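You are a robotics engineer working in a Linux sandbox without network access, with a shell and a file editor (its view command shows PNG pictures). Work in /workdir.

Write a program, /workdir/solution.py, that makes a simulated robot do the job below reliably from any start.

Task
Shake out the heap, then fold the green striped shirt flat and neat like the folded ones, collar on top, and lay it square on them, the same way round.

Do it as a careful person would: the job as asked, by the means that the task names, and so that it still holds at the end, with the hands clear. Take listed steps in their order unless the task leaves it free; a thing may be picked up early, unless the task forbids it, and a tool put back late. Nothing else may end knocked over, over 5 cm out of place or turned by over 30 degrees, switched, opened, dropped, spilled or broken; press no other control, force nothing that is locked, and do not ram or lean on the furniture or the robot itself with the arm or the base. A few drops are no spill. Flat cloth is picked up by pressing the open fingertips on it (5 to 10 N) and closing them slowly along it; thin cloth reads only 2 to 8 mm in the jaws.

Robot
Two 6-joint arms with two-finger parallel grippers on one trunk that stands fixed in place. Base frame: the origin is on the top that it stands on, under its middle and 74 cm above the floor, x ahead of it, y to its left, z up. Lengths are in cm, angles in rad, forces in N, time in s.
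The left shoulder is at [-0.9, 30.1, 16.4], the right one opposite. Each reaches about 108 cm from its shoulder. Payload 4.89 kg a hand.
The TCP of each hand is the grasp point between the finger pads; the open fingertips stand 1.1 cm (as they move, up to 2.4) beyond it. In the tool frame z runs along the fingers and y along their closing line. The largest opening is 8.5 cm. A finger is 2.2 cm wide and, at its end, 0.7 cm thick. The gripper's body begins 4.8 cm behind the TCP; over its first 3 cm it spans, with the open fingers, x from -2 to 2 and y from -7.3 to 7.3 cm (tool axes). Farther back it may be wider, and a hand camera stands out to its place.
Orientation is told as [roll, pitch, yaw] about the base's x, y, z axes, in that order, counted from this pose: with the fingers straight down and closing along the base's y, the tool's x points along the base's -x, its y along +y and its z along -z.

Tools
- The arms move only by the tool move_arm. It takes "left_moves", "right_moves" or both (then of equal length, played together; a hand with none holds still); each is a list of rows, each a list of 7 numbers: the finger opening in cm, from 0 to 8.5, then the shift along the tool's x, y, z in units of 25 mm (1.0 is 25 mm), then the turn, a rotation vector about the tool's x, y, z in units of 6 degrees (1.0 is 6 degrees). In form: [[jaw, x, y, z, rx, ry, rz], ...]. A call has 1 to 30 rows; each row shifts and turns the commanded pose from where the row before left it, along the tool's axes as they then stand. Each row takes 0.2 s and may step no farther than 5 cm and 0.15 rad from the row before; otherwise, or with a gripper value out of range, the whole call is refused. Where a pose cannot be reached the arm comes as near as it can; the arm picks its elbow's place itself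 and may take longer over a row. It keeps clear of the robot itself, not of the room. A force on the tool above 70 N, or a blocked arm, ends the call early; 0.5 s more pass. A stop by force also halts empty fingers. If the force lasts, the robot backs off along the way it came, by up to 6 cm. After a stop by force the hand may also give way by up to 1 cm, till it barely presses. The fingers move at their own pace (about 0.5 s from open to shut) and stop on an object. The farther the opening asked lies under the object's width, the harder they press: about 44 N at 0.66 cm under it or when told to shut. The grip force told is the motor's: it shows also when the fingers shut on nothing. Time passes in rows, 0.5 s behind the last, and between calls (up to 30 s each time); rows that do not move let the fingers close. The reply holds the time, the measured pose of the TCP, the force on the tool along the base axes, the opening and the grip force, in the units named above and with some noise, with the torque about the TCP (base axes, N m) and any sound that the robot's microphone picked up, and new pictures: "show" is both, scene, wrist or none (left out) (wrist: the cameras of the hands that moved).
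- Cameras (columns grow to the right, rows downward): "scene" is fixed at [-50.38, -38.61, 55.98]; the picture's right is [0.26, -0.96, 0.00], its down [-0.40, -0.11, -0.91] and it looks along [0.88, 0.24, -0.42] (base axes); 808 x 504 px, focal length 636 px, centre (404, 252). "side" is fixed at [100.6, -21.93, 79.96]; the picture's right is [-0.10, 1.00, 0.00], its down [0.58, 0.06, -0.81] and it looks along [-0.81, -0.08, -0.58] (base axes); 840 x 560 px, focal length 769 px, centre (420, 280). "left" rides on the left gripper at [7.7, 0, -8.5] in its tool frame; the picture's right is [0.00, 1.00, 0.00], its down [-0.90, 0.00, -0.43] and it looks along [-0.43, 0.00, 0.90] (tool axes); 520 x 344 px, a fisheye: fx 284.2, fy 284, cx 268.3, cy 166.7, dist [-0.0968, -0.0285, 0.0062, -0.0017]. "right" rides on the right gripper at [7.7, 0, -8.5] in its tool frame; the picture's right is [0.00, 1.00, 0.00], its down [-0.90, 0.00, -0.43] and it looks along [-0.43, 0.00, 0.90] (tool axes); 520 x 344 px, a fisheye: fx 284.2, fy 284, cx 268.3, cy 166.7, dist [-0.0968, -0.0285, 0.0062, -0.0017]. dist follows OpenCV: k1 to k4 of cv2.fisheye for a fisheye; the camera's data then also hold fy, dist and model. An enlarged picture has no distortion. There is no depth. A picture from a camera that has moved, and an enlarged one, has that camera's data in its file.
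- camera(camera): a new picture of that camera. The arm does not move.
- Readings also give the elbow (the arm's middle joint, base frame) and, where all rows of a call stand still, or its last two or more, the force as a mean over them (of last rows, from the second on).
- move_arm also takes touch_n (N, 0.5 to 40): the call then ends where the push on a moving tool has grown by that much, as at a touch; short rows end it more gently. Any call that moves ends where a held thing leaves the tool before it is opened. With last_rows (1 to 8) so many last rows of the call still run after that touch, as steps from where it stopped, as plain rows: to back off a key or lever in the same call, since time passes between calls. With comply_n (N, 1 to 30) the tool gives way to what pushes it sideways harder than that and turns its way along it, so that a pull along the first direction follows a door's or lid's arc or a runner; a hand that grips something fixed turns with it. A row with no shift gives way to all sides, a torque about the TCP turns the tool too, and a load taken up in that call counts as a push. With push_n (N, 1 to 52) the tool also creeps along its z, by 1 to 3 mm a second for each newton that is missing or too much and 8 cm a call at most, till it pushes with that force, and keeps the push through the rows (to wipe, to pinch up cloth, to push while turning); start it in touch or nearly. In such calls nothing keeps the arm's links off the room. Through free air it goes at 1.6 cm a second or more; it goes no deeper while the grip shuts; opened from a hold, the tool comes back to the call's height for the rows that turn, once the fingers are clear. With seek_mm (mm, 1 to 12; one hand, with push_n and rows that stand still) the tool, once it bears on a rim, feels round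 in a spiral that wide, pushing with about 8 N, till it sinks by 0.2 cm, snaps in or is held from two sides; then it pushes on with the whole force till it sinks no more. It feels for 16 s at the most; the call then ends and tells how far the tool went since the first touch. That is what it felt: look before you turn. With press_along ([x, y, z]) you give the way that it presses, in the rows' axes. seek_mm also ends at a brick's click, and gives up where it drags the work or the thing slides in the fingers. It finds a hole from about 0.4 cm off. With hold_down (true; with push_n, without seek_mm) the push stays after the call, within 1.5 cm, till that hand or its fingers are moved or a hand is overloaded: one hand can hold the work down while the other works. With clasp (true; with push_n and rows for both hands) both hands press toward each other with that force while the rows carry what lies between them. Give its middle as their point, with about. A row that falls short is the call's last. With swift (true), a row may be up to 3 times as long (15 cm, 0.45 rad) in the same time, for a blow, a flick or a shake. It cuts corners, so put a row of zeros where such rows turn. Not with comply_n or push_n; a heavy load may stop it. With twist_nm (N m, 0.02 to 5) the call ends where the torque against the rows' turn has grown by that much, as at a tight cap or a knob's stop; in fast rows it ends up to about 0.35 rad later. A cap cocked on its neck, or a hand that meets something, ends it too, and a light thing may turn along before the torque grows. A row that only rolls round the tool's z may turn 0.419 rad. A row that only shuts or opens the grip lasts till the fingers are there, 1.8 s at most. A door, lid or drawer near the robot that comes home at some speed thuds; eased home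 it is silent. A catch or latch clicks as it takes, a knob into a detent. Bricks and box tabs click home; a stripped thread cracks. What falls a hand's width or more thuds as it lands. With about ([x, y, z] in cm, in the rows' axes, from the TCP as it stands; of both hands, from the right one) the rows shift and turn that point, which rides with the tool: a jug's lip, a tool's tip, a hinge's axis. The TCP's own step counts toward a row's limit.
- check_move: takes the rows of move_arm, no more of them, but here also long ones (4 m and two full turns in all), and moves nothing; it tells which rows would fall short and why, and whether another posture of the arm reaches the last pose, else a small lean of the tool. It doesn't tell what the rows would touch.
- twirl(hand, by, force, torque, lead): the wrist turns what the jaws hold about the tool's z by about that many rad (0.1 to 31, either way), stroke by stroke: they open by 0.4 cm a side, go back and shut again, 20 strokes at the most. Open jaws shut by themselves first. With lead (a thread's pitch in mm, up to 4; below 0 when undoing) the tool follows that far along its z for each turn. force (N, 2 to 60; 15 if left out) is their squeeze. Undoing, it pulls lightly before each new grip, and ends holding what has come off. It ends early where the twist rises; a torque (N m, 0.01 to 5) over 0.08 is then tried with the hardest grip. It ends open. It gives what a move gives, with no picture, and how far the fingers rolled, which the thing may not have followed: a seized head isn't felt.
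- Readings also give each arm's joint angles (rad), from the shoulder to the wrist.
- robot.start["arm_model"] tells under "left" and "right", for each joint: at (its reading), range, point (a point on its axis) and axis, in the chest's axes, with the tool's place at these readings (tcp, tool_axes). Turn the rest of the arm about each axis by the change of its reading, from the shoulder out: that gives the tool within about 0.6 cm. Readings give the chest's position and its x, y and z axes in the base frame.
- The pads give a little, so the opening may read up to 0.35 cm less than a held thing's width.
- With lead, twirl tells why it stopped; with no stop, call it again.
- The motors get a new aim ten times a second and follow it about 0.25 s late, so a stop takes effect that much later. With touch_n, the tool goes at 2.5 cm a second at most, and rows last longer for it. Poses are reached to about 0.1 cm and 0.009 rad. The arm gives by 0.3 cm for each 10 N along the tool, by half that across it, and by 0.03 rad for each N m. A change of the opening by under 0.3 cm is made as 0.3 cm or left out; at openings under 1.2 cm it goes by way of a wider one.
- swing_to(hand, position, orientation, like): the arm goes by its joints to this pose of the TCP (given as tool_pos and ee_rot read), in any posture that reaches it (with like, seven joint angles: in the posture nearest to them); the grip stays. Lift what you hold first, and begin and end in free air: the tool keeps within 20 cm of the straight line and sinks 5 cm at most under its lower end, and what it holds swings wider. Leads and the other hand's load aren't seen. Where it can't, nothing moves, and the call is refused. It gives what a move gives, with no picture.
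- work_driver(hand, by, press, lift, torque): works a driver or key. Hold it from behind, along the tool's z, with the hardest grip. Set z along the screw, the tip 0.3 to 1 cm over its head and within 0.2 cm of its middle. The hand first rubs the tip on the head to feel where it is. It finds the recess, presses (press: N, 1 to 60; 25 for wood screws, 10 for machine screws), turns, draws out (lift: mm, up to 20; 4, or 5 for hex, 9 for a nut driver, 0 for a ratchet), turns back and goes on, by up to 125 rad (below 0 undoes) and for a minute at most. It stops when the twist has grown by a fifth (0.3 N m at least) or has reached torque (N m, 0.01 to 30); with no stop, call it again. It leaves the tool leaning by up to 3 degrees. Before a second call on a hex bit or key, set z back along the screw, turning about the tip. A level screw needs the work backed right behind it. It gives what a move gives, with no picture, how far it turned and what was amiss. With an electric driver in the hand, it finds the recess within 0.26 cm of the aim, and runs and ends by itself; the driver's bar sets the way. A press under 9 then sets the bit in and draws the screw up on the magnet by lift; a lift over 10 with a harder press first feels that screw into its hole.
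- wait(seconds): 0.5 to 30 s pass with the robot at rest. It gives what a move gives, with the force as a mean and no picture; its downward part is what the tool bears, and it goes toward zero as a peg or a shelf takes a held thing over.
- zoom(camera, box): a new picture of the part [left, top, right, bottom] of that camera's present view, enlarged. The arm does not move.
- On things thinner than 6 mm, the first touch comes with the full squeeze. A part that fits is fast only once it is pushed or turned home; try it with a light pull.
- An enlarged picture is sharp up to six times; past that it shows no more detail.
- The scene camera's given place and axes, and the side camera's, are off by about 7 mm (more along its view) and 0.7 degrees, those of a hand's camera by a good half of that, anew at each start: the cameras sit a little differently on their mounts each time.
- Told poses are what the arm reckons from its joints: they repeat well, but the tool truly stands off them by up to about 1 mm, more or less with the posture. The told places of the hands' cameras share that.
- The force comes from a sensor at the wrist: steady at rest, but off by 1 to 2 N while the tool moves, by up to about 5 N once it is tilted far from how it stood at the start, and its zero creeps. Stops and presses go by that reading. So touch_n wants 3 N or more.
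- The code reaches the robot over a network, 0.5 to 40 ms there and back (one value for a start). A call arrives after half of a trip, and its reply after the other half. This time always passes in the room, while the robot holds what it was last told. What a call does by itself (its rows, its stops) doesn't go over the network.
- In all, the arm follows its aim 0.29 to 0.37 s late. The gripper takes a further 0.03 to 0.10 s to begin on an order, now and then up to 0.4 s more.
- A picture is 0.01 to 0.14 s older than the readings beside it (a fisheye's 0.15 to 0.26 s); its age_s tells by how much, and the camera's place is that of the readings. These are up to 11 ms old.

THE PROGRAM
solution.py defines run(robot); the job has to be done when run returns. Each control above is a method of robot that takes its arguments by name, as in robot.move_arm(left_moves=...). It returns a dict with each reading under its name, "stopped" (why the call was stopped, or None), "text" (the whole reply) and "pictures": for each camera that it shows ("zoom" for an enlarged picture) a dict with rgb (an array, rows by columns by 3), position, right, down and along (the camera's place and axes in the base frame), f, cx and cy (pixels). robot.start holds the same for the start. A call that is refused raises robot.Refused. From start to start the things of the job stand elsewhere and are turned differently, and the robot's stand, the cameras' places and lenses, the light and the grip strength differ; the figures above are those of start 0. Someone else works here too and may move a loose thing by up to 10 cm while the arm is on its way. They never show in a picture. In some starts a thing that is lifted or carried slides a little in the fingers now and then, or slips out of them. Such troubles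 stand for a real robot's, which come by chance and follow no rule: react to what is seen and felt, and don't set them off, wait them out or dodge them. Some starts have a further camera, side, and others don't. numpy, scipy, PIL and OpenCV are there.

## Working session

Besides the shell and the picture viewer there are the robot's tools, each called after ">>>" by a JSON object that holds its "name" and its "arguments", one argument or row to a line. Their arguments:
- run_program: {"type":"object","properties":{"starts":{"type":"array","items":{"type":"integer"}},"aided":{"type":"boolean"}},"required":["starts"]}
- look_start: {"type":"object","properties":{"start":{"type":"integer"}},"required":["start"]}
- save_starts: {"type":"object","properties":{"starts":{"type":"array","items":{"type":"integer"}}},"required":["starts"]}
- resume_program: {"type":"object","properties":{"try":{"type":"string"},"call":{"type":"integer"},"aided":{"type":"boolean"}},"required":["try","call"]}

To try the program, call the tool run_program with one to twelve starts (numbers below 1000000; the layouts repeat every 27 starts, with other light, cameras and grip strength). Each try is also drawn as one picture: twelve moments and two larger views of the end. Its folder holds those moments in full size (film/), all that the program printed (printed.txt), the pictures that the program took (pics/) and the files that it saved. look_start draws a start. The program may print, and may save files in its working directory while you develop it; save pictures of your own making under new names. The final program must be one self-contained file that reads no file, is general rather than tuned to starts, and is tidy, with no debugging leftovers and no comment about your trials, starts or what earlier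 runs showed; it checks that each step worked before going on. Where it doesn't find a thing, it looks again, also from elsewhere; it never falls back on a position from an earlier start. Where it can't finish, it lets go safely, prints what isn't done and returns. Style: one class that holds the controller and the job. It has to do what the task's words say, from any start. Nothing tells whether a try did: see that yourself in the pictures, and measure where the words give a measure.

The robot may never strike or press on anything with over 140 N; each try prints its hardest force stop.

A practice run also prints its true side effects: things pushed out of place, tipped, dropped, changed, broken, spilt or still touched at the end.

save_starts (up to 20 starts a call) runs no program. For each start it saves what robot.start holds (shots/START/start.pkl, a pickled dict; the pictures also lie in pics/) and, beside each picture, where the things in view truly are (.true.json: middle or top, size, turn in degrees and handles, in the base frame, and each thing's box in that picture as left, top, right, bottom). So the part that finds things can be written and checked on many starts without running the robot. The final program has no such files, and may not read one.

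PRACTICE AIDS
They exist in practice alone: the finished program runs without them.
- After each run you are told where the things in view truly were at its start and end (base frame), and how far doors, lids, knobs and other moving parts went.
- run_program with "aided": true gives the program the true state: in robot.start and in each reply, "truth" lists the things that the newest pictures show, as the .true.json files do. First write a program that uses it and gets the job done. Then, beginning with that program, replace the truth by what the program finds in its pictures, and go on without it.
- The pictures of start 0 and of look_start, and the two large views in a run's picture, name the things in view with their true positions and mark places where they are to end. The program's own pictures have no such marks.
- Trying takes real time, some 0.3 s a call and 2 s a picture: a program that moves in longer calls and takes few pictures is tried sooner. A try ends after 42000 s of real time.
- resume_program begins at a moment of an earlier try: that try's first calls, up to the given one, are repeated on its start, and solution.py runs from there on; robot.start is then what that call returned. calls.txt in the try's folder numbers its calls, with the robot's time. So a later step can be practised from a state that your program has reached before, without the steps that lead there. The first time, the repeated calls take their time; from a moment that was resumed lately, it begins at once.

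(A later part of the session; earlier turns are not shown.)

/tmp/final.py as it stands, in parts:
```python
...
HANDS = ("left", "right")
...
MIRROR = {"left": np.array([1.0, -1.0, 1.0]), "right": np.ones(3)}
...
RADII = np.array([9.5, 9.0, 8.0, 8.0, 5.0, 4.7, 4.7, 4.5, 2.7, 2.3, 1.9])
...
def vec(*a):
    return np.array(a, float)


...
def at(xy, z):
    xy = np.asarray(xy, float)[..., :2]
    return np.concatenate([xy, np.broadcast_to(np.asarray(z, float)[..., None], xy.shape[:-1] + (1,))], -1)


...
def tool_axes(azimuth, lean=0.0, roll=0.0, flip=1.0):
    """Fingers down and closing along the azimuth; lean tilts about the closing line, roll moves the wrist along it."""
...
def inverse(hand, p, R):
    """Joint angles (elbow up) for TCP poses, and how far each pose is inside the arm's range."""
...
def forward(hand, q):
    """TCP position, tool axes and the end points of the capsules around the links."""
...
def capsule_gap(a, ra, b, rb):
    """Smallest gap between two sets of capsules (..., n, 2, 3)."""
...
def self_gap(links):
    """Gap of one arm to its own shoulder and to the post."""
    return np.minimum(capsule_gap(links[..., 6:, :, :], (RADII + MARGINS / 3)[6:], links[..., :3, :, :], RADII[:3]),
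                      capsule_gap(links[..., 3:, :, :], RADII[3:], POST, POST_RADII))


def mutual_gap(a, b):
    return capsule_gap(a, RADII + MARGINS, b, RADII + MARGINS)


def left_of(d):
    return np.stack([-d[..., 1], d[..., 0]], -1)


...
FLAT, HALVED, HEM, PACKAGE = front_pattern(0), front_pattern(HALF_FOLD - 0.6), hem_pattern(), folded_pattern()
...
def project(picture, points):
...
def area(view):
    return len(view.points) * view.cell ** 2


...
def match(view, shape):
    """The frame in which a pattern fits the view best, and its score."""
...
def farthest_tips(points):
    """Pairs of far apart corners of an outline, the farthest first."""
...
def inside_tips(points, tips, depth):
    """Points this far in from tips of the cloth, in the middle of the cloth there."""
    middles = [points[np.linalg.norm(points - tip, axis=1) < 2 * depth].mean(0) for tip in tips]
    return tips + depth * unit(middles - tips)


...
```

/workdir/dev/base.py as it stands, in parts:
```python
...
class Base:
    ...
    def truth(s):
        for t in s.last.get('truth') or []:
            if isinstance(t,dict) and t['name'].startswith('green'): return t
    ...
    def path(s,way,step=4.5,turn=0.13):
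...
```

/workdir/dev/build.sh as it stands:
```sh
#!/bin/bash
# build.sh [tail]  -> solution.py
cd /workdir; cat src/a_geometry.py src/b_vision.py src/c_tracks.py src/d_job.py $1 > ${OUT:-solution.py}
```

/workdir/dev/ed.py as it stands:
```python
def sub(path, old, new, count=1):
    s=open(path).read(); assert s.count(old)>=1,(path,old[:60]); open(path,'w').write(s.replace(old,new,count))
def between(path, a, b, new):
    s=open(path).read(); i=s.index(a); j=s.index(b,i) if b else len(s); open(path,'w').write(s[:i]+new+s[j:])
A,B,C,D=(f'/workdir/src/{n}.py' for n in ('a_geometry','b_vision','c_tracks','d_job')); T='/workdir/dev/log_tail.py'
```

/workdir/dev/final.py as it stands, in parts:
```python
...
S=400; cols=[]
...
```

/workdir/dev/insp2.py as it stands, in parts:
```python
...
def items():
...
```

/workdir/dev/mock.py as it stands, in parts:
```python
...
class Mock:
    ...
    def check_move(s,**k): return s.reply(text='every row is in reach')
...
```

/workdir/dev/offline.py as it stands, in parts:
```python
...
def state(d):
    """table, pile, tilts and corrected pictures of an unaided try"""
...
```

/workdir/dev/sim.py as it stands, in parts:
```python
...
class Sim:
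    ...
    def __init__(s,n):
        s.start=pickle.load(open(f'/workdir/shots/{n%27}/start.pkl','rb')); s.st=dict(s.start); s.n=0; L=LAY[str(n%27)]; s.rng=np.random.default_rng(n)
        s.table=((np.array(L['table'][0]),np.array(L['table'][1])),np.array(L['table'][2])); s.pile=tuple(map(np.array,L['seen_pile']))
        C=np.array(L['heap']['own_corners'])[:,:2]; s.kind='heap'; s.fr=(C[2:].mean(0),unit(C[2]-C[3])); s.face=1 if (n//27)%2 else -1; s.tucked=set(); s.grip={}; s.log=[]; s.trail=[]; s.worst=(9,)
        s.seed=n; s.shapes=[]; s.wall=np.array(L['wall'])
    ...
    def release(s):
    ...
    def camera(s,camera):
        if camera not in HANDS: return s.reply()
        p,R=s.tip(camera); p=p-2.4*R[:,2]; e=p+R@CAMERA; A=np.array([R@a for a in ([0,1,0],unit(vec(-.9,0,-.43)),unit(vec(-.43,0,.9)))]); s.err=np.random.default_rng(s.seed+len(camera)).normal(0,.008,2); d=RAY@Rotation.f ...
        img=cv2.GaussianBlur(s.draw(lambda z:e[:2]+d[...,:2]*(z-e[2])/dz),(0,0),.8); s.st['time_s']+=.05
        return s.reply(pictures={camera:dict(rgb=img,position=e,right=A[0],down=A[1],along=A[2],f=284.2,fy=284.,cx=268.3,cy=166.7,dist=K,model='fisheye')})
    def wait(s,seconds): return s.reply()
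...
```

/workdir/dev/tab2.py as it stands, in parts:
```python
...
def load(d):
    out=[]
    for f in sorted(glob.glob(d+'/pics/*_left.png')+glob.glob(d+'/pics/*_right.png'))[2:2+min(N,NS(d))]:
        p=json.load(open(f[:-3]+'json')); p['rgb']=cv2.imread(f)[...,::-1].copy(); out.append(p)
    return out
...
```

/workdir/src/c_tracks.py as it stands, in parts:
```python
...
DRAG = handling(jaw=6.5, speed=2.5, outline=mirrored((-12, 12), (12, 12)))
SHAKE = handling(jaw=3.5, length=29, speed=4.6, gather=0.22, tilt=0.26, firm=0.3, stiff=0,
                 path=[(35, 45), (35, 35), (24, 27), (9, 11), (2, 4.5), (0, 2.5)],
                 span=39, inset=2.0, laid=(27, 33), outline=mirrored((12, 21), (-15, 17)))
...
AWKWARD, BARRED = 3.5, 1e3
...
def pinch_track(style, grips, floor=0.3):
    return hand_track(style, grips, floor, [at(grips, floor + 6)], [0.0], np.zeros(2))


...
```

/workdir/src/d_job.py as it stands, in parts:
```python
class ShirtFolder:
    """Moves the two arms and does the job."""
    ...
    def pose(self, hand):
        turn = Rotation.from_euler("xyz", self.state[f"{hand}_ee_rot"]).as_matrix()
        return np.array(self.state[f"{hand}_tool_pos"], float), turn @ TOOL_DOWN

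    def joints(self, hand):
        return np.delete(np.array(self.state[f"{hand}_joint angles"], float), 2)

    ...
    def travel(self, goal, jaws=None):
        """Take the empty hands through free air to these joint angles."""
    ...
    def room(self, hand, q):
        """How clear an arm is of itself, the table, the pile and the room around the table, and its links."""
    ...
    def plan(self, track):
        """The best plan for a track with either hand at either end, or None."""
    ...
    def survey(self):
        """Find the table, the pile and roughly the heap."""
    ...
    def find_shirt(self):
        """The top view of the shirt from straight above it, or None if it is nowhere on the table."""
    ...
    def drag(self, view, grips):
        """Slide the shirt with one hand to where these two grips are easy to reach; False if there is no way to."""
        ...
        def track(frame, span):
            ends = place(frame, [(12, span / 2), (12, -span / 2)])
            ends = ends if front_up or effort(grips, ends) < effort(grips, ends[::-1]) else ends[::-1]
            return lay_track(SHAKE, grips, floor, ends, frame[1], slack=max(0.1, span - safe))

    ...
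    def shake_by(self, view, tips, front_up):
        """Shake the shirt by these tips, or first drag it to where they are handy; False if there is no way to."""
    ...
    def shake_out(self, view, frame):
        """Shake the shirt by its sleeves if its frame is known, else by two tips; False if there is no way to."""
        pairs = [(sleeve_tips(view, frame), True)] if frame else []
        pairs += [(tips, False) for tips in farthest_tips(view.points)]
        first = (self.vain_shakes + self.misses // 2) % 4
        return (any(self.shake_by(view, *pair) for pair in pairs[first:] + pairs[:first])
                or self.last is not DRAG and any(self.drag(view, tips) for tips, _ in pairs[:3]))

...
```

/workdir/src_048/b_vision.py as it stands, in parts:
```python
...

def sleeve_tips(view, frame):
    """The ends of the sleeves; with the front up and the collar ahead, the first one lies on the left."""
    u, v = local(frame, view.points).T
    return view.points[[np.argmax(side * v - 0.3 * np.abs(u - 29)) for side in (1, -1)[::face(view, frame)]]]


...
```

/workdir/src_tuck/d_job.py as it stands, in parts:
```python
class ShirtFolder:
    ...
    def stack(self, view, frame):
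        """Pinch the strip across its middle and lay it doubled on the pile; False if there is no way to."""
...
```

View /tmp/f.jpg

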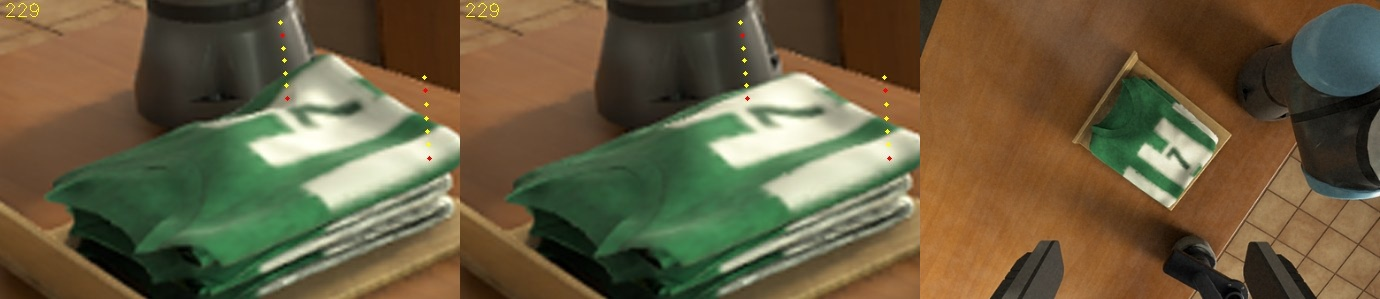

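```bash
cd /workdir; cp -r src src_049; cat > /tmp/e.py <<'EOF'
exec(open('dev/ed.py').read())
sub(B,"def sleeve_tips(view, frame):",'''def neighbouring_tips(points):
    """Pairs of corners that are likely to share an edge: an end of the longest line and a corner that stands aside."""
    ends = farthest_tips(points)[0]
    aside = (points - ends[0]) @ left_of(ends[1] - ends[0])
    corners = points[sorted((aside.argmax(), aside.argmin()), key=lambda i: -abs(aside[i]))]
    pairs = [np.array([corner, end]) for corner in corners
             for end in ends[np.argsort(-np.linalg.norm(ends - corner, axis=1))]]
    return [pair for pair in pairs if np.linalg.norm(pair[1] - pair[0]) > 16]


def sleeve_tips(view, frame):''')
EOF
python /tmp/e.py; cat > dev/unf_tail.py <<'EOF'


import json, os, traceback


class Exp(ShirtFolder):
    def picture(s, hand):
        r = s.robot.camera(camera=hand); s.truth = next((t for t in r.get('truth') or [] if t['name'].startswith('green')), None)
        s.raw = r['pictures'][hand]; return s.raw

    def lay(s, plan, first=None):
        s.rec['widths'] = [s.state[h + '_width'] for h in plan.ways]; s.rec['style'] = 'shake' if plan.track.style is SHAKE else 'drag'
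        s.rec['grips'] = plan.track.points[1, :, :2].round(1).tolist(); s.rec['ends'] = plan.track.points[-3, :, :2].round(1).tolist()
        s.rec['span'] = round(float(np.linalg.norm(s.pose('left')[0] - s.pose('right')[0])), 1)
        super().lay(plan, first)


def run(robot):
    seed = int(os.getcwd().split('start')[-1].split('_')[0]); rng = np.random.default_rng(seed); s = Exp(robot); s.survey(); memory = None
    for n in range(N_ROUNDS):
        s.rec = rec = dict(n=n)
        try:
            view = s.find_shirt()
            if not view: break
            hem, score = match(view, HEM)
            cv2.imwrite(f'v{n:02d}.png', s.raw['rgb'][..., ::-1]); json.dump({k: np.asarray(v).tolist() for k, v in s.raw.items() if k != 'rgb'}, open(f'v{n:02d}.json', 'w'))
            rec.update(hem=round(score, 3), area=round(area(view)), centre=((view.points.min(0) + view.points.max(0)) / 2).tolist(), own=s.truth and s.truth['own_corners'], hem_at=hem[0].tolist())
            if n == N_ROUNDS - 1: continue
            if not s.shaken and s.last is not DRAG and (lambda p: not p or p.cost > AWKWARD)(s.plan(pinch_track(SHAKE, inside_tips(view.points, farthest_tips(view.points)[0], 2)))):
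                rec['kind'] = 'drag'; s.shake_out(view, None); continue
            if not s.shaken or score > 0.93:
                edge = view.xy[view.mask & ~ndimage.binary_erosion(view.mask, iterations=12)]; pairs = [edge[rng.integers(len(edge), size=2)] for _ in range(200)]
                pairs = [('scramble', p) for p in pairs if np.linalg.norm(p[0] - p[1]) > (24 if s.shaken else 14)][:12]; memory = None
            else:
                pairs = POLICY(s, view, memory, rng)
            s.shaken = True
            for kind, tips in pairs:
                if s.shake_by(view, tips, False):
                    rec.update(kind=kind, tips=tips.tolist(), tried=[k for k, _ in pairs].index(kind))
                    if kind.startswith('nb') and 'ends' in rec: memory = np.array(rec['ends'][0])
                    break
            else:
                rec['kind'] = 'drag'; any(s.drag(view, t) for _, t in pairs[:3])
        except (RuntimeError, robot.Refused) as e:
            rec['error'] = str(e); s.release()
        finally:
            with open('log.txt', 'a') as f: print(json.dumps(rec), file=f)


def POLICY(s, view, memory, rng):
    nb = [(f'nb{i}', p) for i, p in enumerate(neighbouring_tips(view.points))]
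    if len(nb) > 1 and (nb[0][1][0] == nb[1][1][0]).all():
        swap = rng.random() < 0.5 if memory is None else np.linalg.norm(nb[1][1][1] - memory) < np.linalg.norm(nb[0][1][1] - memory)
        if swap: nb[:2] = nb[1::-1]
    k = s.misses // 2; pairs = nb + [(f'far{i}', p) for i, p in enumerate(farthest_tips(view.points))]
    return pairs[k:] + pairs[:k]


N_ROUNDS = 14
EOF
bash dev/build.sh dev/unf_tail.py; awk 'length>120' src/*.py; TAIL=dev/unf_tail.py TB=600 OMP_NUM_THREADS=1 timeout 400 python - <<'EOF'
import os,sys,subprocess
t=open('/workdir/dev/unf_tail.py').read().replace('N_ROUNDS = 14','N_ROUNDS = 4'); open('/tmp/unf_mock.py','w').write(t)
print(subprocess.run('python dev/sim.py 3 12; cut -c1-330 /tmp/mock_start3/log.txt',shell=True,env={**os.environ,'TAIL':'/tmp/unf_mock.py'},capture_output=True,text=True).stdout)
EOF
```

```text
3 t=101 cpu=16  low(8.5, 14) pile(5.2, 19) half+ [ 29 -13] -135 | pack [34.8 49.6] face 1 side -1 | pack [29.6 34.2] face 1 side 1
12 t=91 cpu=14  low(9.7, 21) pile(4.7, 21) drag [6. 6.] | half+ [ 23 -13] 180 | pack [ 1.2 49.6] face 1 side -1
{"n": 0, "hem": 0.5, "area": 198, "centre": [44.5, -16.375], "own": null, "hem_at": [34.37135973751973, -15.389335335302263], "widths": [0.7, 0.7], "style": "shake", "grips": [[50.4, -18.5], [36.9, -14.5]], "ends": [[33.2, -31.4], [10.6, -8.8]], "span": 39.0, "kind": "scramble", "tips": [[52.0, -19.75], [35.0, -14.0]], "tried": 
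{"n": 1, "hem": 1.0, "area": 901, "centre": [27.25, -14.75], "own": null, "hem_at": [37.57842712474619, -4.42157287525381], "widths": [0.7, 0.7], "style": "shake", "grips": [[30.6, -33.4], [26.8, 2.8]], "ends": [[39.2, -37.4], [16.6, -14.8]], "span": 39.0, "kind": "scramble", "tips": [[31.25, -35.25], [26.75, 4.75]], "tried": 0}
{"n": 2, "hem": 0.758, "area": 514, "centre": [42.375, -34.0], "own": null, "hem_at": [51.16227505331861, -29.426623773223145], "widths": [0.7, 0.7], "style": "shake", "grips": [[43.5, -47.6], [56.0, -35.3]], "ends": [[33.2, -31.4], [10.6, -8.8]], "span": 39.0, "kind": "nb1", "tips": [[43.0, -49.5], [58.0, -35.0]], "tried": 0}
{"n": 3, "hem": 0.776, "area": 547, "centre": [32.125, -23.75], "own": null, "hem_at": [37.18284492275505, -15.03041956878221]}
```

>>> {"name": "run_program", "arguments": {
  "starts": [1000,1006,1009,1012,1004,1014,1017,1022],
  "aided": true
}}

```text
start 1000: the program ran to its end; ended at 488 s after 180 calls; force stops 0; side effects: none; picture: runs/050_start1000/film.png
truly, at the start (base frame, cm): green striped shirt middle [38.2, -15.6, 3.2], its own corners (two of the hem, then the upper outer ends) [[43.4, -9.5, 0.1], [38.9, -15.3, 0.1], [27.6, -12.3, 0.1], [47.6, -16.9, 0.1]], the middle of its top edge [30.8, -20.1, 0.5], 21% lying open
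truly, at the end (base frame, cm): green striped shirt middle [35.6, -20.3, 1.4], its own corners (two of the hem, then the upper outer ends) [[42.6, -29.7, 0.9], [41.1, -28.9, 4.7], [16.0, -9.2, 1.7], [51.1, -26.3, 1.0]], the middle of its top edge [34.8, -7.9, 0.2], 42% lying open

start 1006: the program ran to its end; ended at 508 s after 187 calls; force stops 0; side effects: none; picture: runs/050_start1006/film.png
truly, at the start (base frame, cm): green striped shirt middle [16.0, -13.5, 3.2], its own corners (two of the hem, then the upper outer ends) [[21.0, -19.7, 0.1], [16.1, -14.3, 0.1], [21.0, -3.7, 0.1], [13.0, -22.6, 0.1]], the middle of its top edge [12.8, -5.4, 0.5], 21% lying open; folded striped shirt middle [44.5, 9.6, 3.9], turned 69.0 degrees; folded striped shirt middle [45.3, 9.9, 1.8], turned 67.0 degrees; shirt board middle [44.5, 10.1, 2.3], turned 68.0 degrees
truly, at the end (base frame, cm): green striped shirt middle [42.7, 38.2, 1.2], its own corners (two of the hem, then the upper outer ends) [[30.7, 55.4, 2.3], [43.3, 45.6, 0.4], [63.0, 38.0, 0.1], [30.2, 20.9, 1.5]], the middle of its top edge [49.7, 23.1, 0.4], 64% lying open; folded striped shirt middle [44.5, 9.6, 3.9], turned 69.0 degrees

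start 1009: the program ran to its end; ended at 487 s after 179 calls; force stops 0; side effects: none; picture: runs/050_start1009/film.png
truly, at the start (base frame, cm): green striped shirt middle [44.6, -23.6, 3.2], its own corners (two of the hem, then the upper outer ends) [[51.9, -20.4, 0.1], [45.3, -23.7, 0.1], [36.4, -16.1, 0.1], [52.5, -28.8, 0.1]], the middle of its top edge [35.9, -24.5, 0.5], 21% lying open
truly, at the end (base frame, cm): green striped shirt middle [45.5, -20.1, 0.9], its own corners (two of the hem, then the upper outer ends) [[49.5, -38.3, 0.1], [48.9, -31.0, 0.6], [25.4, -12.2, 2.1], [66.2, -15.9, 0.4]], the middle of its top edge [46.0, -2.2, 0.2], 68% lying open; folded striped shirt middle [24.6, 13.2, 3.9], turned 122.0 degrees

start 1012: the program ran to its end; ended at 557 s after 181 calls; force stops 0; side effects: none; picture: runs/050_start1012/film.png
truly, at the start (base frame, cm): green striped shirt middle [20.8, 19.4, 3.2], its own corners (two of the hem, then the upper outer ends) [[12.9, 17.9, 0.1], [20.1, 19.6, 0.1], [27.0, 10.2, 0.1], [14.3, 26.3, 0.1]], the middle of its top edge [29.4, 18.2, 0.5], 20% lying open
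truly, at the end (base frame, cm): green striped shirt middle [40.4, 4.4, 1.6], its own corners (two of the hem, then the upper outer ends) [[21.5, -2.5, 0.6], [31.2, 4.6, 1.0], [56.9, 14.2, 0.4], [27.2, 3.3, 1.7]], the middle of its top edge [46.2, 6.8, 1.5], 45% lying open; number magnet middle [94.9, 39.3, 34.9], turned -180.0 degrees; letter magnet middle [96.0, 39.3, 44.4], turned -180.0 degrees

start 1004: the program ran to its end; ended at 356 s after 118 calls; force stops 0; side effects: none; picture: runs/050_start1004/film.png
truly, at the start (base frame, cm): green striped shirt middle [24.0, -25.9, 3.2], its own corners (two of the hem, then the upper outer ends) [[31.9, -27.1, 0.1], [24.6, -26.4, 0.1], [21.2, -15.2, 0.1], [27.9, -34.6, 0.1]], the middle of its top edge [16.3, -22.0, 0.5], 21% lying open
truly, at the end (base frame, cm): green striped shirt middle [18.4, -28.9, 1.1], its own corners (two of the hem, then the upper outer ends) [[17.3, -25.8, 0.8], [-0.2, -15.3, 1.5], [24.1, -8.7, 0.3], [25.9, -40.8, 0.1]], the middle of its top edge [33.0, -29.7, 0.5], 55% lying open

start 1014: the program ran to its end; ended at 481 s after 178 calls; force stops 0; side effects: none; picture: runs/050_start1014/film.png
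truly, at the start (base frame, cm): green striped shirt middle [58.0, -27.9, 3.2], its own corners (two of the hem, then the upper outer ends) [[64.6, -23.5, 0.1], [58.7, -27.8, 0.1], [48.7, -21.8, 0.1], [66.6, -31.8, 0.1]], the middle of its top edge [49.6, -30.2, 0.5], 20% lying open; folded striped shirt middle [25.0, 5.3, 3.9], turned 130.0 degrees; folded striped shirt middle [25.1, 6.2, 1.8], turned 127.0 degrees; shirt board middle [24.6, 5.6, 2.3], turned 129.0 degrees
truly, at the end (base frame, cm): green striped shirt middle [48.5, -25.1, 0.8], its own corners (two of the hem, then the upper outer ends) [[49.4, -41.9, 0.1], [69.3, -27.3, 0.2], [56.8, -6.8, 0.1], [26.8, -33.3, 0.8]], the middle of its top edge [37.9, -12.0, 0.2], 76% lying open; folded striped shirt middle [25.0, 5.3, 3.9], turned 130.0 degrees; folded striped shirt middle [25.1, 6.2, 1.8], turned 127.0 degrees

start 1017: the program ran to its end; ended at 472 s after 182 calls; force stops 0; side effects: none; picture: runs/050_start1017/film.png
truly, at the start (base frame, cm): green striped shirt middle [20.8, -1.2, 3.2], its own corners (two of the hem, then the upper outer ends) [[27.6, 3.0, 0.1], [21.6, -1.2, 0.1], [11.7, 5.1, 0.1], [29.4, -5.3, 0.1]], the middle of its top edge [12.4, -3.3, 0.5], 21% lying open
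truly, at the end (base frame, cm): green striped shirt middle [26.8, -8.4, 1.0], its own corners (two of the hem, then the upper outer ends) [[31.5, -27.6, 3.4], [47.2, -13.5, 0.2], [26.8, 10.3, 0.1], [25.9, -0.2, 1.2]], the middle of its top edge [9.0, -5.2, 0.3], 58% lying open

start 1022: the program ran to its end; ended at 553 s after 185 calls; force stops 0; side effects: none; picture: runs/050_start1022/film.png
truly, at the start (base frame, cm): green striped shirt middle [30.7, -12.3, 3.2], its own corners (two of the hem, then the upper outer ends) [[38.4, -10.3, 0.1], [31.4, -12.5, 0.1], [23.9, -3.5, 0.1], [37.6, -18.7, 0.1]], the middle of its top edge [22.0, -11.7, 0.5], 21% lying open
truly, at the end (base frame, cm): green striped shirt middle [23.2, -17.6, 1.5], its own corners (two of the hem, then the upper outer ends) [[15.1, -0.1, 2.0], [31.2, -7.5, 0.2], [19.6, -36.4, 0.9], [32.4, -12.2, 0.7]], the middle of its top edge [26.1, -33.8, 0.2], 36% lying open
```

```bash
cd /workdir; cat > dev/unf.py <<'EOF'
import sys,glob,json; sys.path.insert(0,'/workdir/dev')
from offline import *
# unf.py RUN out [starts]: the rounds of the unfolding experiment
rows=[]; Z=125
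for d in sorted(glob.glob(f'/workdir/runs/{sys.argv[1]}_start*')):
    R=[json.loads(l) for l in open(d+'/log.txt')]
    print(d[-4:],' '.join(f"{'*' if r.get('hem',0)>.93 else ''}{r.get('kind','miss' if 'error' not in r else 'ERR')[:3] if r.get('style')!='drag' else 'drag'}{'' if 'style' in r else '!'}" for r in R),{r['error'] for r in R if 'error' in r} or '')
    if len(sys.argv)>3 and d[-4:] not in sys.argv[3:]: continue
    ims=[]
    for r in R:
        if 'centre' not in r: continue
        p=json.load(open(d+f"/v{r['n']:02d}.json")); p['rgb']=cv2.imread(d+f"/v{r['n']:02d}.png"); c=np.array(r['centre']); g=np.linspace(29,-29,Z); xy=c+np.stack(np.meshgrid(g,g,indexing='ij'),-1)
        u,w=S.project(p,S.at(xy,.5)); im=cv2.remap(p['rgb'],u.astype('f'),w.astype('f'),cv2.INTER_AREA); Q=lambda q:tuple(((29-(np.array(q[:2])-c))[::-1]*Z/58).astype(int).tolist())
        for k,q in enumerate(r.get('own') or []): cv2.circle(im,Q(q),2,(255,255,0) if k<2 else (255,0,255),-1)
        for k,q in enumerate(r.get('grips',[])): cv2.circle(im,Q(q),4,(0,0,255) if k==0 else (0,200,255),1)
        cv2.putText(im,f"{r.get('kind','')[:3]} {r['hem']:.2f}",(2,Z-4),0,.4,(0,255,255) if r['hem']>.93 else (255,255,255),1); ims.append(im)
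    rows.append(np.hstack(ims+[0*ims[0]]*(14-len(ims))))
cv2.imwrite(sys.argv[2],np.vstack(rows),[1,92])
EOF
python dev/unf.py 050 /tmp/f.jpg
```

```text
1000 scr nb1 nb1 nb1 nb1 nb1 nb1 nb1 nb1 nb0 nb1 nb1 nb0 mis! 
1004 scr! nb0 ERR! ERR! nb0 ERR! *scr nb1 *scr *scr ERR! ERR! ERR! ERR! {'an arm has met something (stopped in row 10 (left hand): the arm was blocked (arm near the other arm); the commanded pose is now the measured one)', 'an arm has met something (stopped in row 1 (left hand): the arm was blocked (arm near the other arm); the commanded pose is now the measured one)', 'an arm has met something (stopped in row 21 (left hand): the arm was blocked (arm near the other arm); the commanded pose is now the measured one)'}
1006 scr nb0 nb1 nb0 nb1 nb1 nb1 nb1 nb0 *scr nb0 *scr nb0 *mis! 
1009 scr nb0 *scr nb0 *scr nb1 *scr nb1 *scr nb0 *scr nb0 *scr mis! 
1012 scr far nb0 nb1 nb1 nb1 nb1 nb1 nb1 nb0 nb1 nb1 nb1 mis! 
1014 scr *scr *scr *scr nb0 *scr nb0 *scr nb0 *scr *scr nb1 nb1 mis! 
1017 drag scr *scr *scr nb0 nb1 nb1 scr *scr nb1 *scr *scr nb0 mis! 
1022 scr nb0 nb0 *scr nb0 *scr *scr nb1 nb0 *scr *scr *scr far mis! 
```

View /tmp/f.jpg

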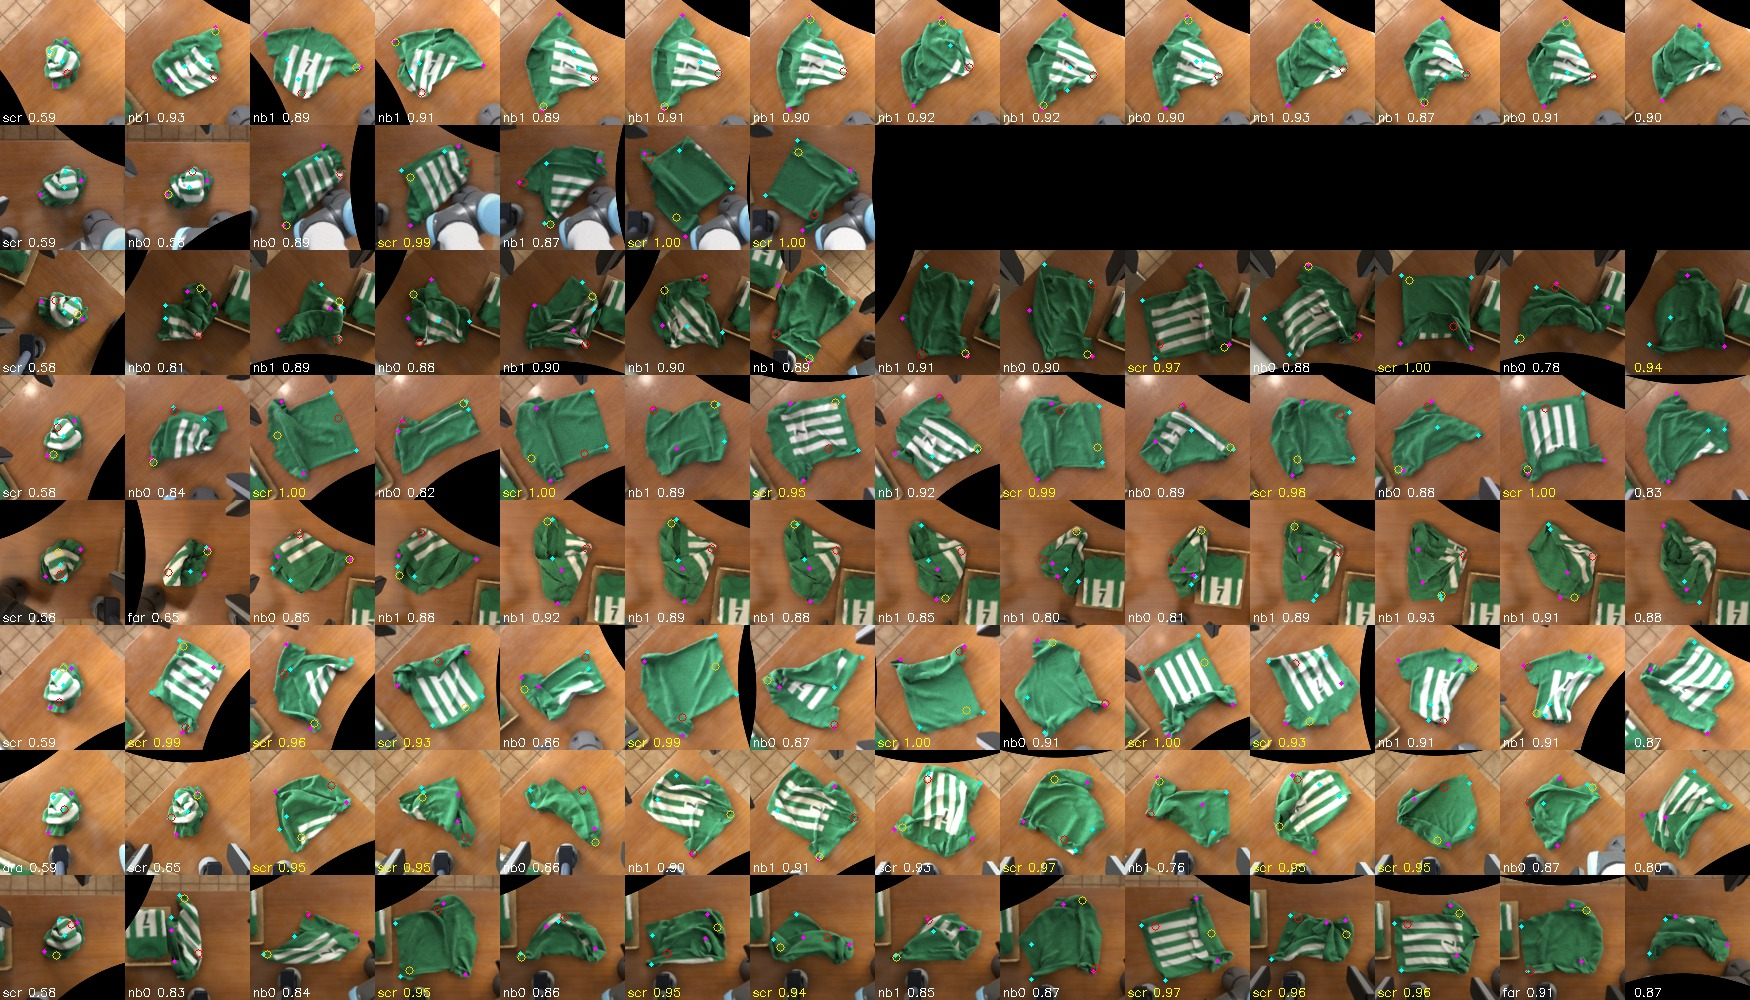

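```bash
cd /workdir; python - <<'EOF'
import json
for l in open('runs/050_start1004/log.txt'):
    r=json.loads(l); print(r['n'],r.get('kind'),r.get('grips'),r.get('ends'),r.get('error','')[24:60])
EOF
awk '{printf "%s:%s%s ", $1, $2, ($4=="camera"?"c":"")}' runs/050_start1004/calls.txt | cut -c1-1300; ls runs/050_start1004/pics | grep json | tr '\n' ' '; python - <<'EOF'
import cv2
im=cv2.imread('/workdir/runs/050_start1004/film.png'); cv2.imwrite('/tmp/f.jpg',im,[1,85])
EOF
```

```text
0 scramble None None 
1 nb0 [[31.8, -27.7], [21.3, -16.5]] [[21.2, -40.4], [-1.4, -17.8]] 
2 None None None  (stopped in row 1 (left hand): the 
3 None None None  (stopped in row 1 (left hand): the 
4 nb0 [[20.5, -43.8], [-3.9, -19.1]] [[21.2, -37.4], [-1.4, -14.8]] 
5 None None None  (stopped in row 21 (left hand): the
6 scramble [[25.1, -41.5], [18.1, -15.1]] [[21.2, -40.4], [-1.4, -17.8]] 
7 nb1 [[15.7, -5.7], [-4.0, -18.1]] [[-1.4, -17.8], [21.2, -40.4]] 
8 scramble [[30.7, -3.3], [3.2, -15.9]] [[-0.0, -19.1], [19.9, -39.0]] 
9 scramble [[4.0, -21.9], [32.9, -14.2]] [[21.2, -40.4], [-1.4, -17.8]] 
10 None None None  (stopped in row 10 (left hand): the
11 None None None  (stopped in row 1 (left hand): the 
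12 None None None  (stopped in row 1 (left hand): the 
13 None None None  (stopped in row 1 (left hand): the 
1:2.7 2:2.7c 3:2.8c 4:4.4 5:4.4c 6:4.5c 7:9.9 8:9.9c 9:13.4 10:13.4c 11:18.4 12:18.4c 13:29.4 14:32.1 15:36.7 16:38.1 17:40.4 18:42.3 19:49.1 20:54.0 21:54.0c 22:63.2 23:64.0 24:68.5 25:70.0 26:72.5 27:76.5 28:79.4 29:80.3 30:81.9 31:86.4 32:88.4 33:92.6 34:93.5 35:94.4 36:95.0 37:95.9 38:96.5 39:97.4 40:100.5 41:100.5c 42:112.4 43:119.0 44:120.3 45:124.7 46:126.1 47:127.6 48:129.9 49:135.1 50:136.0 51:137.7 52:141.9 53:143.8 54:148.7 55:151.8 56:151.9c 57:159.4 58:163.8 59:165.3 60:166.8 61:168.4 62:173.9 63:176.7 64:178.3 65:182.6 66:184.4 67:191.7 68:197.0 69:197.0c 70:208.1 71:210.8 72:215.1 73:216.6 74:218.0 75:219.7 76:226.2 77:228.3 78:229.2 79:230.9 80:235.4 81:237.4 82:245.9 83:248.8 84:248.8c 85:259.6 86:264.6 87:269.1 88:270.5 89:272.0 90:274.3 91:280.9 92:282.5 93:283.4 94:285.1 95:290.1 96:292.4 97:299.7 98:299.7c 99:310.6 100:317.3 101:320.9 102:325.4 103:326.9 104:328.3 105:330.0 106:336.6 107:338.0 108:339.7 109:340.6 110:342.2 111:346.5 112:348.5 113:351.2 114:352.5 115:353.3 116:354.3 117:354.9 118:355.7 
000_left.json 000_right.json 000_scene.json 000_side.json 002_left.json 003_right.json 005_left.json 006_right.json 009_left.json 011_left.json 014_left.json 027_left.json 054_left.json 075_left.json 092_left.json 111_left.json 128_left.json 
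```

View /tmp/f.jpg

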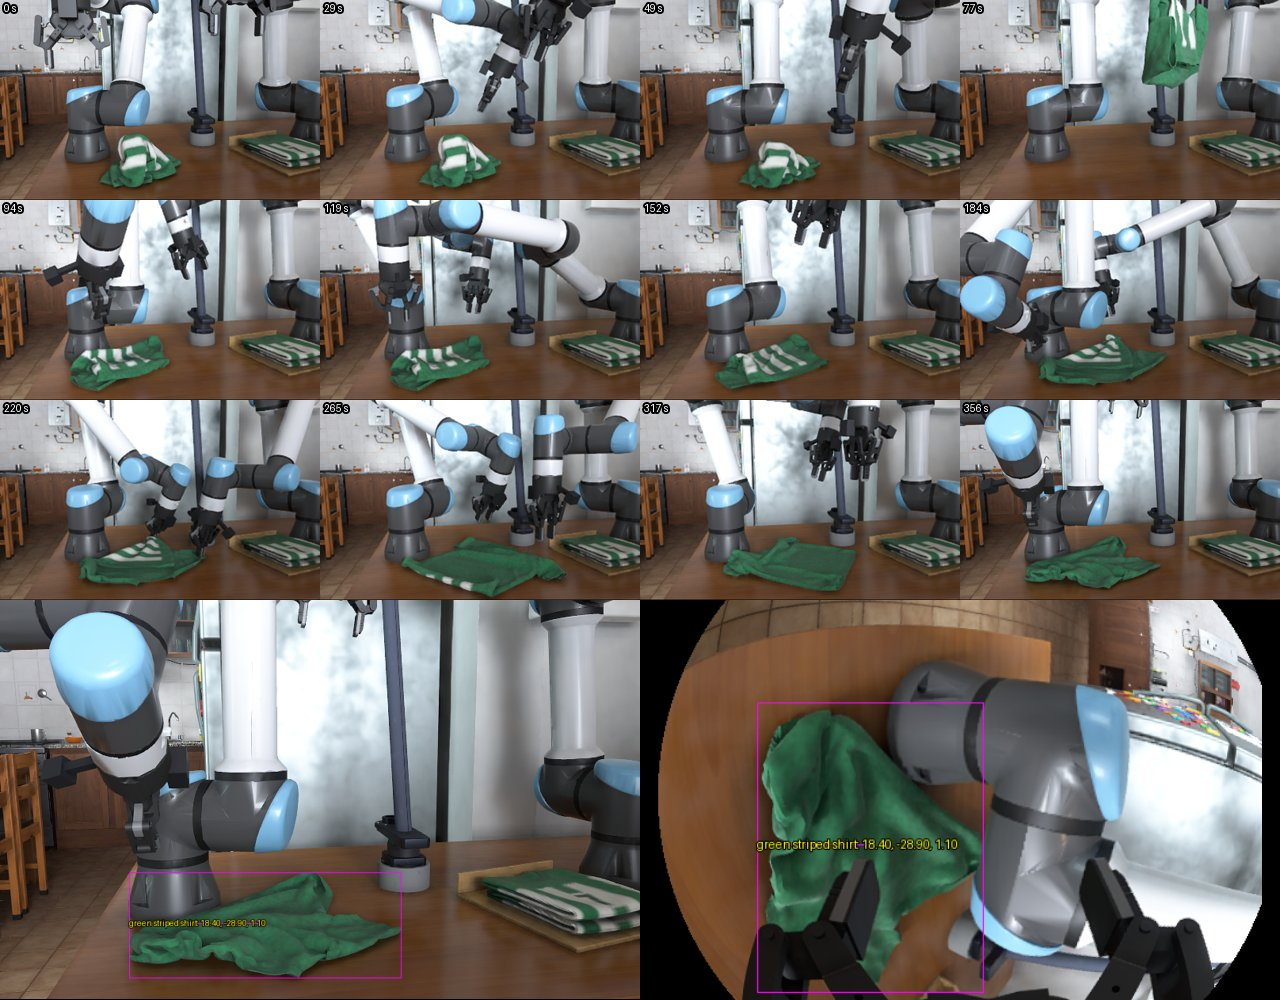

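```bash
cd /workdir; cat > /tmp/tail.py <<'EOF'


def run(robot):
    s = ShirtFolder(robot); print(robot.start['stopped'], '|', robot.start['text'][:420])
    print([s.joints(h).round(3).tolist() for h in HANDS])
EOF
bash dev/build.sh /tmp/tail.py; sed -n 1,60p dev/kin.py | cut -c1-220 | tail -22
```

```text
def segdist(a0,a1,b0,b1):
    u=a1-a0;v=b1-b0;w=a0-b0
    A=dot(u,u)+1e-9;B=dot(u,v);C=dot(v,v)+1e-9;D=dot(u,w);E=dot(v,w)
    s=np.clip((B*E-C*D)/(A*C-B*B+1e-9),0,1); t=np.clip((B*s+E)/C,0,1); s=np.clip((B*t-D)/A,0,1)
    return np.linalg.norm(w+s[...,None]*u-t[...,None]*v,axis=-1)

def caps(P):
    l,e,tz,p,tx,ty=P['l'],P['e'],P['tz'],P['p'],P['tx'],P['ty']; b=P['b']; E=P['E']; W1=P['W1'];W2=P['W2'];W3=P['W3']
    return dict(base=(b-14*Z,b+1*Z,9.5),sh=(b,b+14.5*l,9),up=(b+13.8*l,E+13.8*l,8),el=(E+14.5*l,E+1*l,8),fore=(E+.7*l,W1+.7*l,5),
      w1=(W1-1.5*l,W2,4.7),w2=(W2-1.5*e,W3,4.7),w3=(W3-1.5*tz,p-11*tz,4.5),cam=(p-9*tz+7*tx,p-10*tz-5*tx,2.7),fing=(p-6.3*tz-5*ty,p-6.3*tz+5*ty,2.3),tip=(p-5*tz,p+1*tz,1.9))
def gaps(A,B,ka=None,kb=None):
    return {(a,b):segdist(A[a][0],A[a][1],B[b][0],B[b][1])-A[a][2]-B[b][2] for a in ka or A for b in kb or B}
A=lambda *a:np.array(a,float)
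POLE={'foot':(A(0,0,0),A(0,0,4),5),'plate':(A(-9,0,10),A(8,0,10),3),'mast':(A(0,0,10),A(-16,0,80),3)}
def audit(pl,Rl,pr,Rr):
    out={};C={}
    for h,p,R in(('left',pl,Rl),('right',pr,Rr)):
        q,ok,P=ik(h,p,R);C[h]=c=caps(P)
        out[(h,'reach')]=np.where(ok,9,-9); out[(h,'joint')]=50*np.minimum(q-LO,HI-q).min(-1)
        out.update({(h,)+k:v for k,v in {**gaps(c,POLE,['el','fore','w1','w2','w3','cam','fing','tip']),**gaps(c,c,['w2','w3','cam','fing','tip'],['base','sh','up'])}.items()})
    out.update(gaps(C['left'],C['right']))
    return out
```

>>> {"name": "resume_program", "arguments": {
  "try": "050_start1004",
  "call": 33
}}

```text
start 1004: the program ran to its end; ended at 93 s after 0 calls; force stops 0; side effects: fs shirt is still touched; picture: runs/051_start1004/film.png
truly, at the start (base frame, cm): green striped shirt middle [24.0, -25.9, 3.2], its own corners (two of the hem, then the upper outer ends) [[31.9, -27.1, 0.1], [24.6, -26.4, 0.1], [21.2, -15.2, 0.1], [27.9, -34.6, 0.1]], the middle of its top edge [16.3, -22.0, 0.5], 21% lying open
truly, at the end (base frame, cm): green striped shirt middle [15.5, -30.3, 1.1], its own corners (two of the hem, then the upper outer ends) [[27.4, -32.7, 0.7], [20.1, -18.2, 0.2], [-3.7, -17.4, 0.8], [33.2, -36.1, 0.1]], the middle of its top edge [18.2, -20.4, 0.2], 44% lying open; folded striped shirt middle [19.3, 20.4, 3.9], turned 105.0 degrees; shirt board middle [19.0, 20.8, 2.3], turned 104.0 degrees; folded striped shirt middle [19.7, 21.1, 1.8], turned 102.0 degrees
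None | time_s: 92.6
left_tool_pos: [4.73, -3.82, 27.59]
left_ee_rot: [0.363, -0.122, 0.422]
left_contact_force: [-2.6, -1.5, -0.8]
left_wrist_torque: [0.25, -0.33, -0.15]
left_width: 8.51
left_grasp_force: 0.1
left_joint angles: [1.328, 0.117, 0.0, 1.58, 1.318, 1.62, 1.782]
left_elbow: [6.49, 37.0, 58.59]
left hand out of reach, approached as far as the arm can: row 16 (row 16: the arm would meet the other arm; short by 0.9
[[1.328, 0.117, 1.58, 1.318, 1.62, 1.782], [-0.094, 0.019, 1.874, 1.098, 1.85, -1.991]]
```

>>> {"name": "resume_program", "arguments": {
  "try": "050_start1004",
  "call": 113
}}

```text
start 1004: the program ran to its end; ended at 351 s after 0 calls; force stops 0; side effects: none; picture: runs/052_start1004/film.png
truly, at the start (base frame, cm): green striped shirt middle [24.0, -25.9, 3.2], its own corners (two of the hem, then the upper outer ends) [[31.9, -27.1, 0.1], [24.6, -26.4, 0.1], [21.2, -15.2, 0.1], [27.9, -34.6, 0.1]], the middle of its top edge [16.3, -22.0, 0.5], 21% lying open
truly, at the end (base frame, cm): green striped shirt middle [18.4, -28.9, 1.1], its own corners (two of the hem, then the upper outer ends) [[17.3, -25.8, 0.8], [-0.2, -15.3, 1.5], [24.1, -8.7, 0.3], [25.9, -40.8, 0.1]], the middle of its top edge [33.0, -29.7, 0.5], 55% lying open
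stopped in row 10 (left hand): the arm was blocked (arm near the other arm); the commanded pose is now the measured one | time_s: 351.2
left_tool_pos: [1.05, -15.86, 42.19]
left_ee_rot: [-0.056, -0.114, -0.086]
left_contact_force: [0.2, 1.2, 0.4]
left_wrist_torque: [-0.15, 0.04, -0.02]
left_width: 8.51
left_grasp_force: 0.1
left_joint angles: [1.466, 0.157, 0.0, 1.232, 1.468, 1.672, 1.374]
left_elbow: [5.99, 35.3, 58.39]
right_tool_pos: [27.92, -42.06, 20.85]
right_ee_rot: [0.979, -0.005, 1.579]
right_contact_force: [-1.8, -0.4, 1.1]
ri
[[1.466, 0.157, 1.232, 1.468, 1.672, 1.374], [-0.325, -0.037, 2.039, 1.047, 1.841, -1.766]]
```

```bash
cd /workdir; cat > /tmp/g.py <<'EOF'
import sys; sys.path.insert(0,'/workdir/dev')
from offline import *
names='base sh up el fore w1 w2 w3 cam knuck fing'.split()
for ql,qr in ([[1.328, 0.117, 1.58, 1.318, 1.62, 1.782], [-0.094, 0.019, 1.874, 1.098, 1.85, -1.991]],[[1.466, 0.157, 1.232, 1.468, 1.672, 1.374], [-0.325, -0.037, 2.039, 1.047, 1.841, -1.766]]):
    (pl,_,L),(pr,_,R)=S.forward('left',np.array(ql)),S.forward('right',np.array(qr)); print(pl.round(1),pr.round(1),'mutual',S.mutual_gap(L,R).round(2),'self',S.self_gap(L).round(1),S.self_gap(R).round(1))
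    G=[(round(float(S.capsule_gap(L[i:i+1],S.RADII[i:i+1],R[j:j+1],S.RADII[j:j+1])),1),names[i],names[j]) for i in range(11) for j in range(11)]
    print(sorted(G)[:6]); print('  left w1,w2,w3',L[5:8].round(0).tolist(),'right up',R[2].round().tolist())
EOF
python /tmp/g.py; cat runs/051_start1004/printed.txt | head -20 | tail -5 | cut -c1-300
```

```text
[ 4.8 -3.8 27.5] [ 34.9 -38.   23. ] mutual 1.97 self 3.3 16.6
[(2.6, 'w3', 'up'), (3.0, 'w2', 'up'), (3.8, 'w3', 'el'), (4.8, 'w2', 'el'), (7.6, 'knuck', 'up'), (9.6, 'cam', 'up')]
  left w1,w2,w3 [[[17.0, -0.0, 54.0], [4.0, -4.0, 54.0]], [[3.0, -2.0, 54.0], [6.0, -13.0, 50.0]], [[6.0, -13.0, 51.0], [5.0, -8.0, 38.0]]] right up [[7.0, -28.0, 16.0], [8.0, -28.0, 59.0]]
[  1.1 -15.9  42.2] [ 27.9 -42.1  20.8] mutual 1.49 self 2.4 8.6
[(2.0, 'knuck', 'up'), (2.8, 'cam', 'up'), (3.5, 'cam', 'el'), (3.7, 'w3', 'el'), (3.7, 'w3', 'up'), (5.1, 'knuck', 'el')]
  left w1,w2,w3 [[[12.0, -3.0, 65.0], [-3.0, -4.0, 65.0]], [[-3.0, -3.0, 65.0], [-2.0, -14.0, 66.0]], [[-2.0, -14.0, 68.0], [-0.0, -15.0, 53.0]]] right up [[10.0, -29.0, 16.0], [9.0, -28.0, 59.0]]
left_grasp_force: 0.1
left_joint angles: [1.328, 0.117, 0.0, 1.58, 1.318, 1.62, 1.782]
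left_elbow: [6.49, 37.0, 58.59]
left hand out of reach, approached as far as the arm can: row 16 (row 16: the arm would meet the other arm; short by 0.9
[[1.328, 0.117, 1.58, 1.318, 1.62, 1.782], [-0.094, 0.019, 1.874, 1.098, 1.85, -1.991]]
```

```bash
cd /workdir; cat > dev/gap_tail.py <<'EOF'


import json


def run(robot):
    s = ShirtFolder(robot); s.survey(); rng = np.random.default_rng(1); out = []
    raw = lambda a, b: capsule_gap(a, RADII, b, RADII)
    def draw(hand, n, box):
        p = rng.uniform(*box, (n, 3)) * MIRROR[hand]; R = tool_axes(rng.uniform(-np.pi, np.pi, n), rng.normal(0, .35, n), rng.normal(0, .3, n))
        q, g = inverse(hand, p, R); room, L = s.room(hand, q); ok = (g > 3) & (room > 3); return q[ok], L[ok]
    for k in range(14):
        still, mover = HANDS[::(-1) ** k]
        wait = inverse(mover, vec(42, -30, 45) * MIRROR[mover], tool_axes(np.pi / 2))[0]
        q, L = draw(still, 400, ((18, -45, 18), (50, 5, 40))); i = np.argmax(raw(L, forward(mover, wait)[2]) > 8)
        try: s.travel({still: q[i], mover: wait})
        except RuntimeError as e: print(e); continue
        other = forward(still, s.joints(still))[2]; Q, L = draw(mover, 9000, ((-5, -20, 6), (55, 45, 55))); g = raw(L, other)
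        bad, good = Q[(g > -3.5) & (g < -1.5)], Q[g > 9]
        for b in bad[:26]:
            a = good[np.abs((good - b) * (1, 1, 1, .5, .5, .25)).sum(1).argmin()]; way = np.linspace(a, b, 200); g = raw(forward(mover, way)[2], other)
            way = np.linspace(way[np.argmax(g < 8)], way[np.argmax(g < -1.4)], 24); way = np.vstack([np.linspace(s.joints(mover), a, 6)[1:], way])
            p, R, _ = forward(mover, way)
            try: text = robot.check_move(**{mover + '_moves': s.rows(mover, zip(p, R), 8.5, 20)})['text']
            except robot.Refused as e: text = 'REFUSED ' + str(e)
            out.append(dict(mover=mover, still=s.joints(still).tolist(), way=way.tolist(), text=text))
    json.dump(out, open('probe.json', 'w')); print(len(out)); print(out[0]['text'][:500]); print(out[1]['text'][:500])
EOF
bash dev/build.sh dev/gap_tail.py
```

```text
(no output)
```

>>> {"name": "run_program", "arguments": {
  "starts": [1009],
  "aided": true
}}

```text
start 1009: the program ran to its end; ended at 97 s after 390 calls; force stops 0; side effects: none; picture: runs/053_start1009/film.png
truly, at the start (base frame, cm): green striped shirt middle [44.6, -23.6, 3.2], its own corners (two of the hem, then the upper outer ends) [[51.9, -20.4, 0.1], [45.3, -23.7, 0.1], [36.4, -16.1, 0.1], [52.5, -28.8, 0.1]], the middle of its top edge [35.9, -24.5, 0.5], 21% lying open
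truly, at the end (base frame, cm): green striped shirt middle [44.6, -23.6, 3.2], its own corners (two of the hem, then the upper outer ends) [[51.9, -20.4, 0.1], [45.3, -23.7, 0.1], [36.4, -16.1, 0.1], [52.5, -28.8, 0.1]], the middle of its top edge [35.9, -24.5, 0.5], 21% lying open
364
right hand would fall short: row 20, 21, 22, 23, 24, 25, 26, 27, 28, 29 (row 20: the arm would meet the other arm; short by 0.5 cm and 0.017 rad; no clear posture reaches the last pose from here; it does with the tool turned by [0.419, 0.314, -0.052] rad about the base axes)
right hand would fall short: row 26, 27, 28, 29 (row 26: the arm would meet the other arm; short by 0.7 cm and 0.017 rad; no clear posture reaches the last pose from here; it does with the tool turned by [0.105, 0.244, -0.017] rad about the base axes)
```

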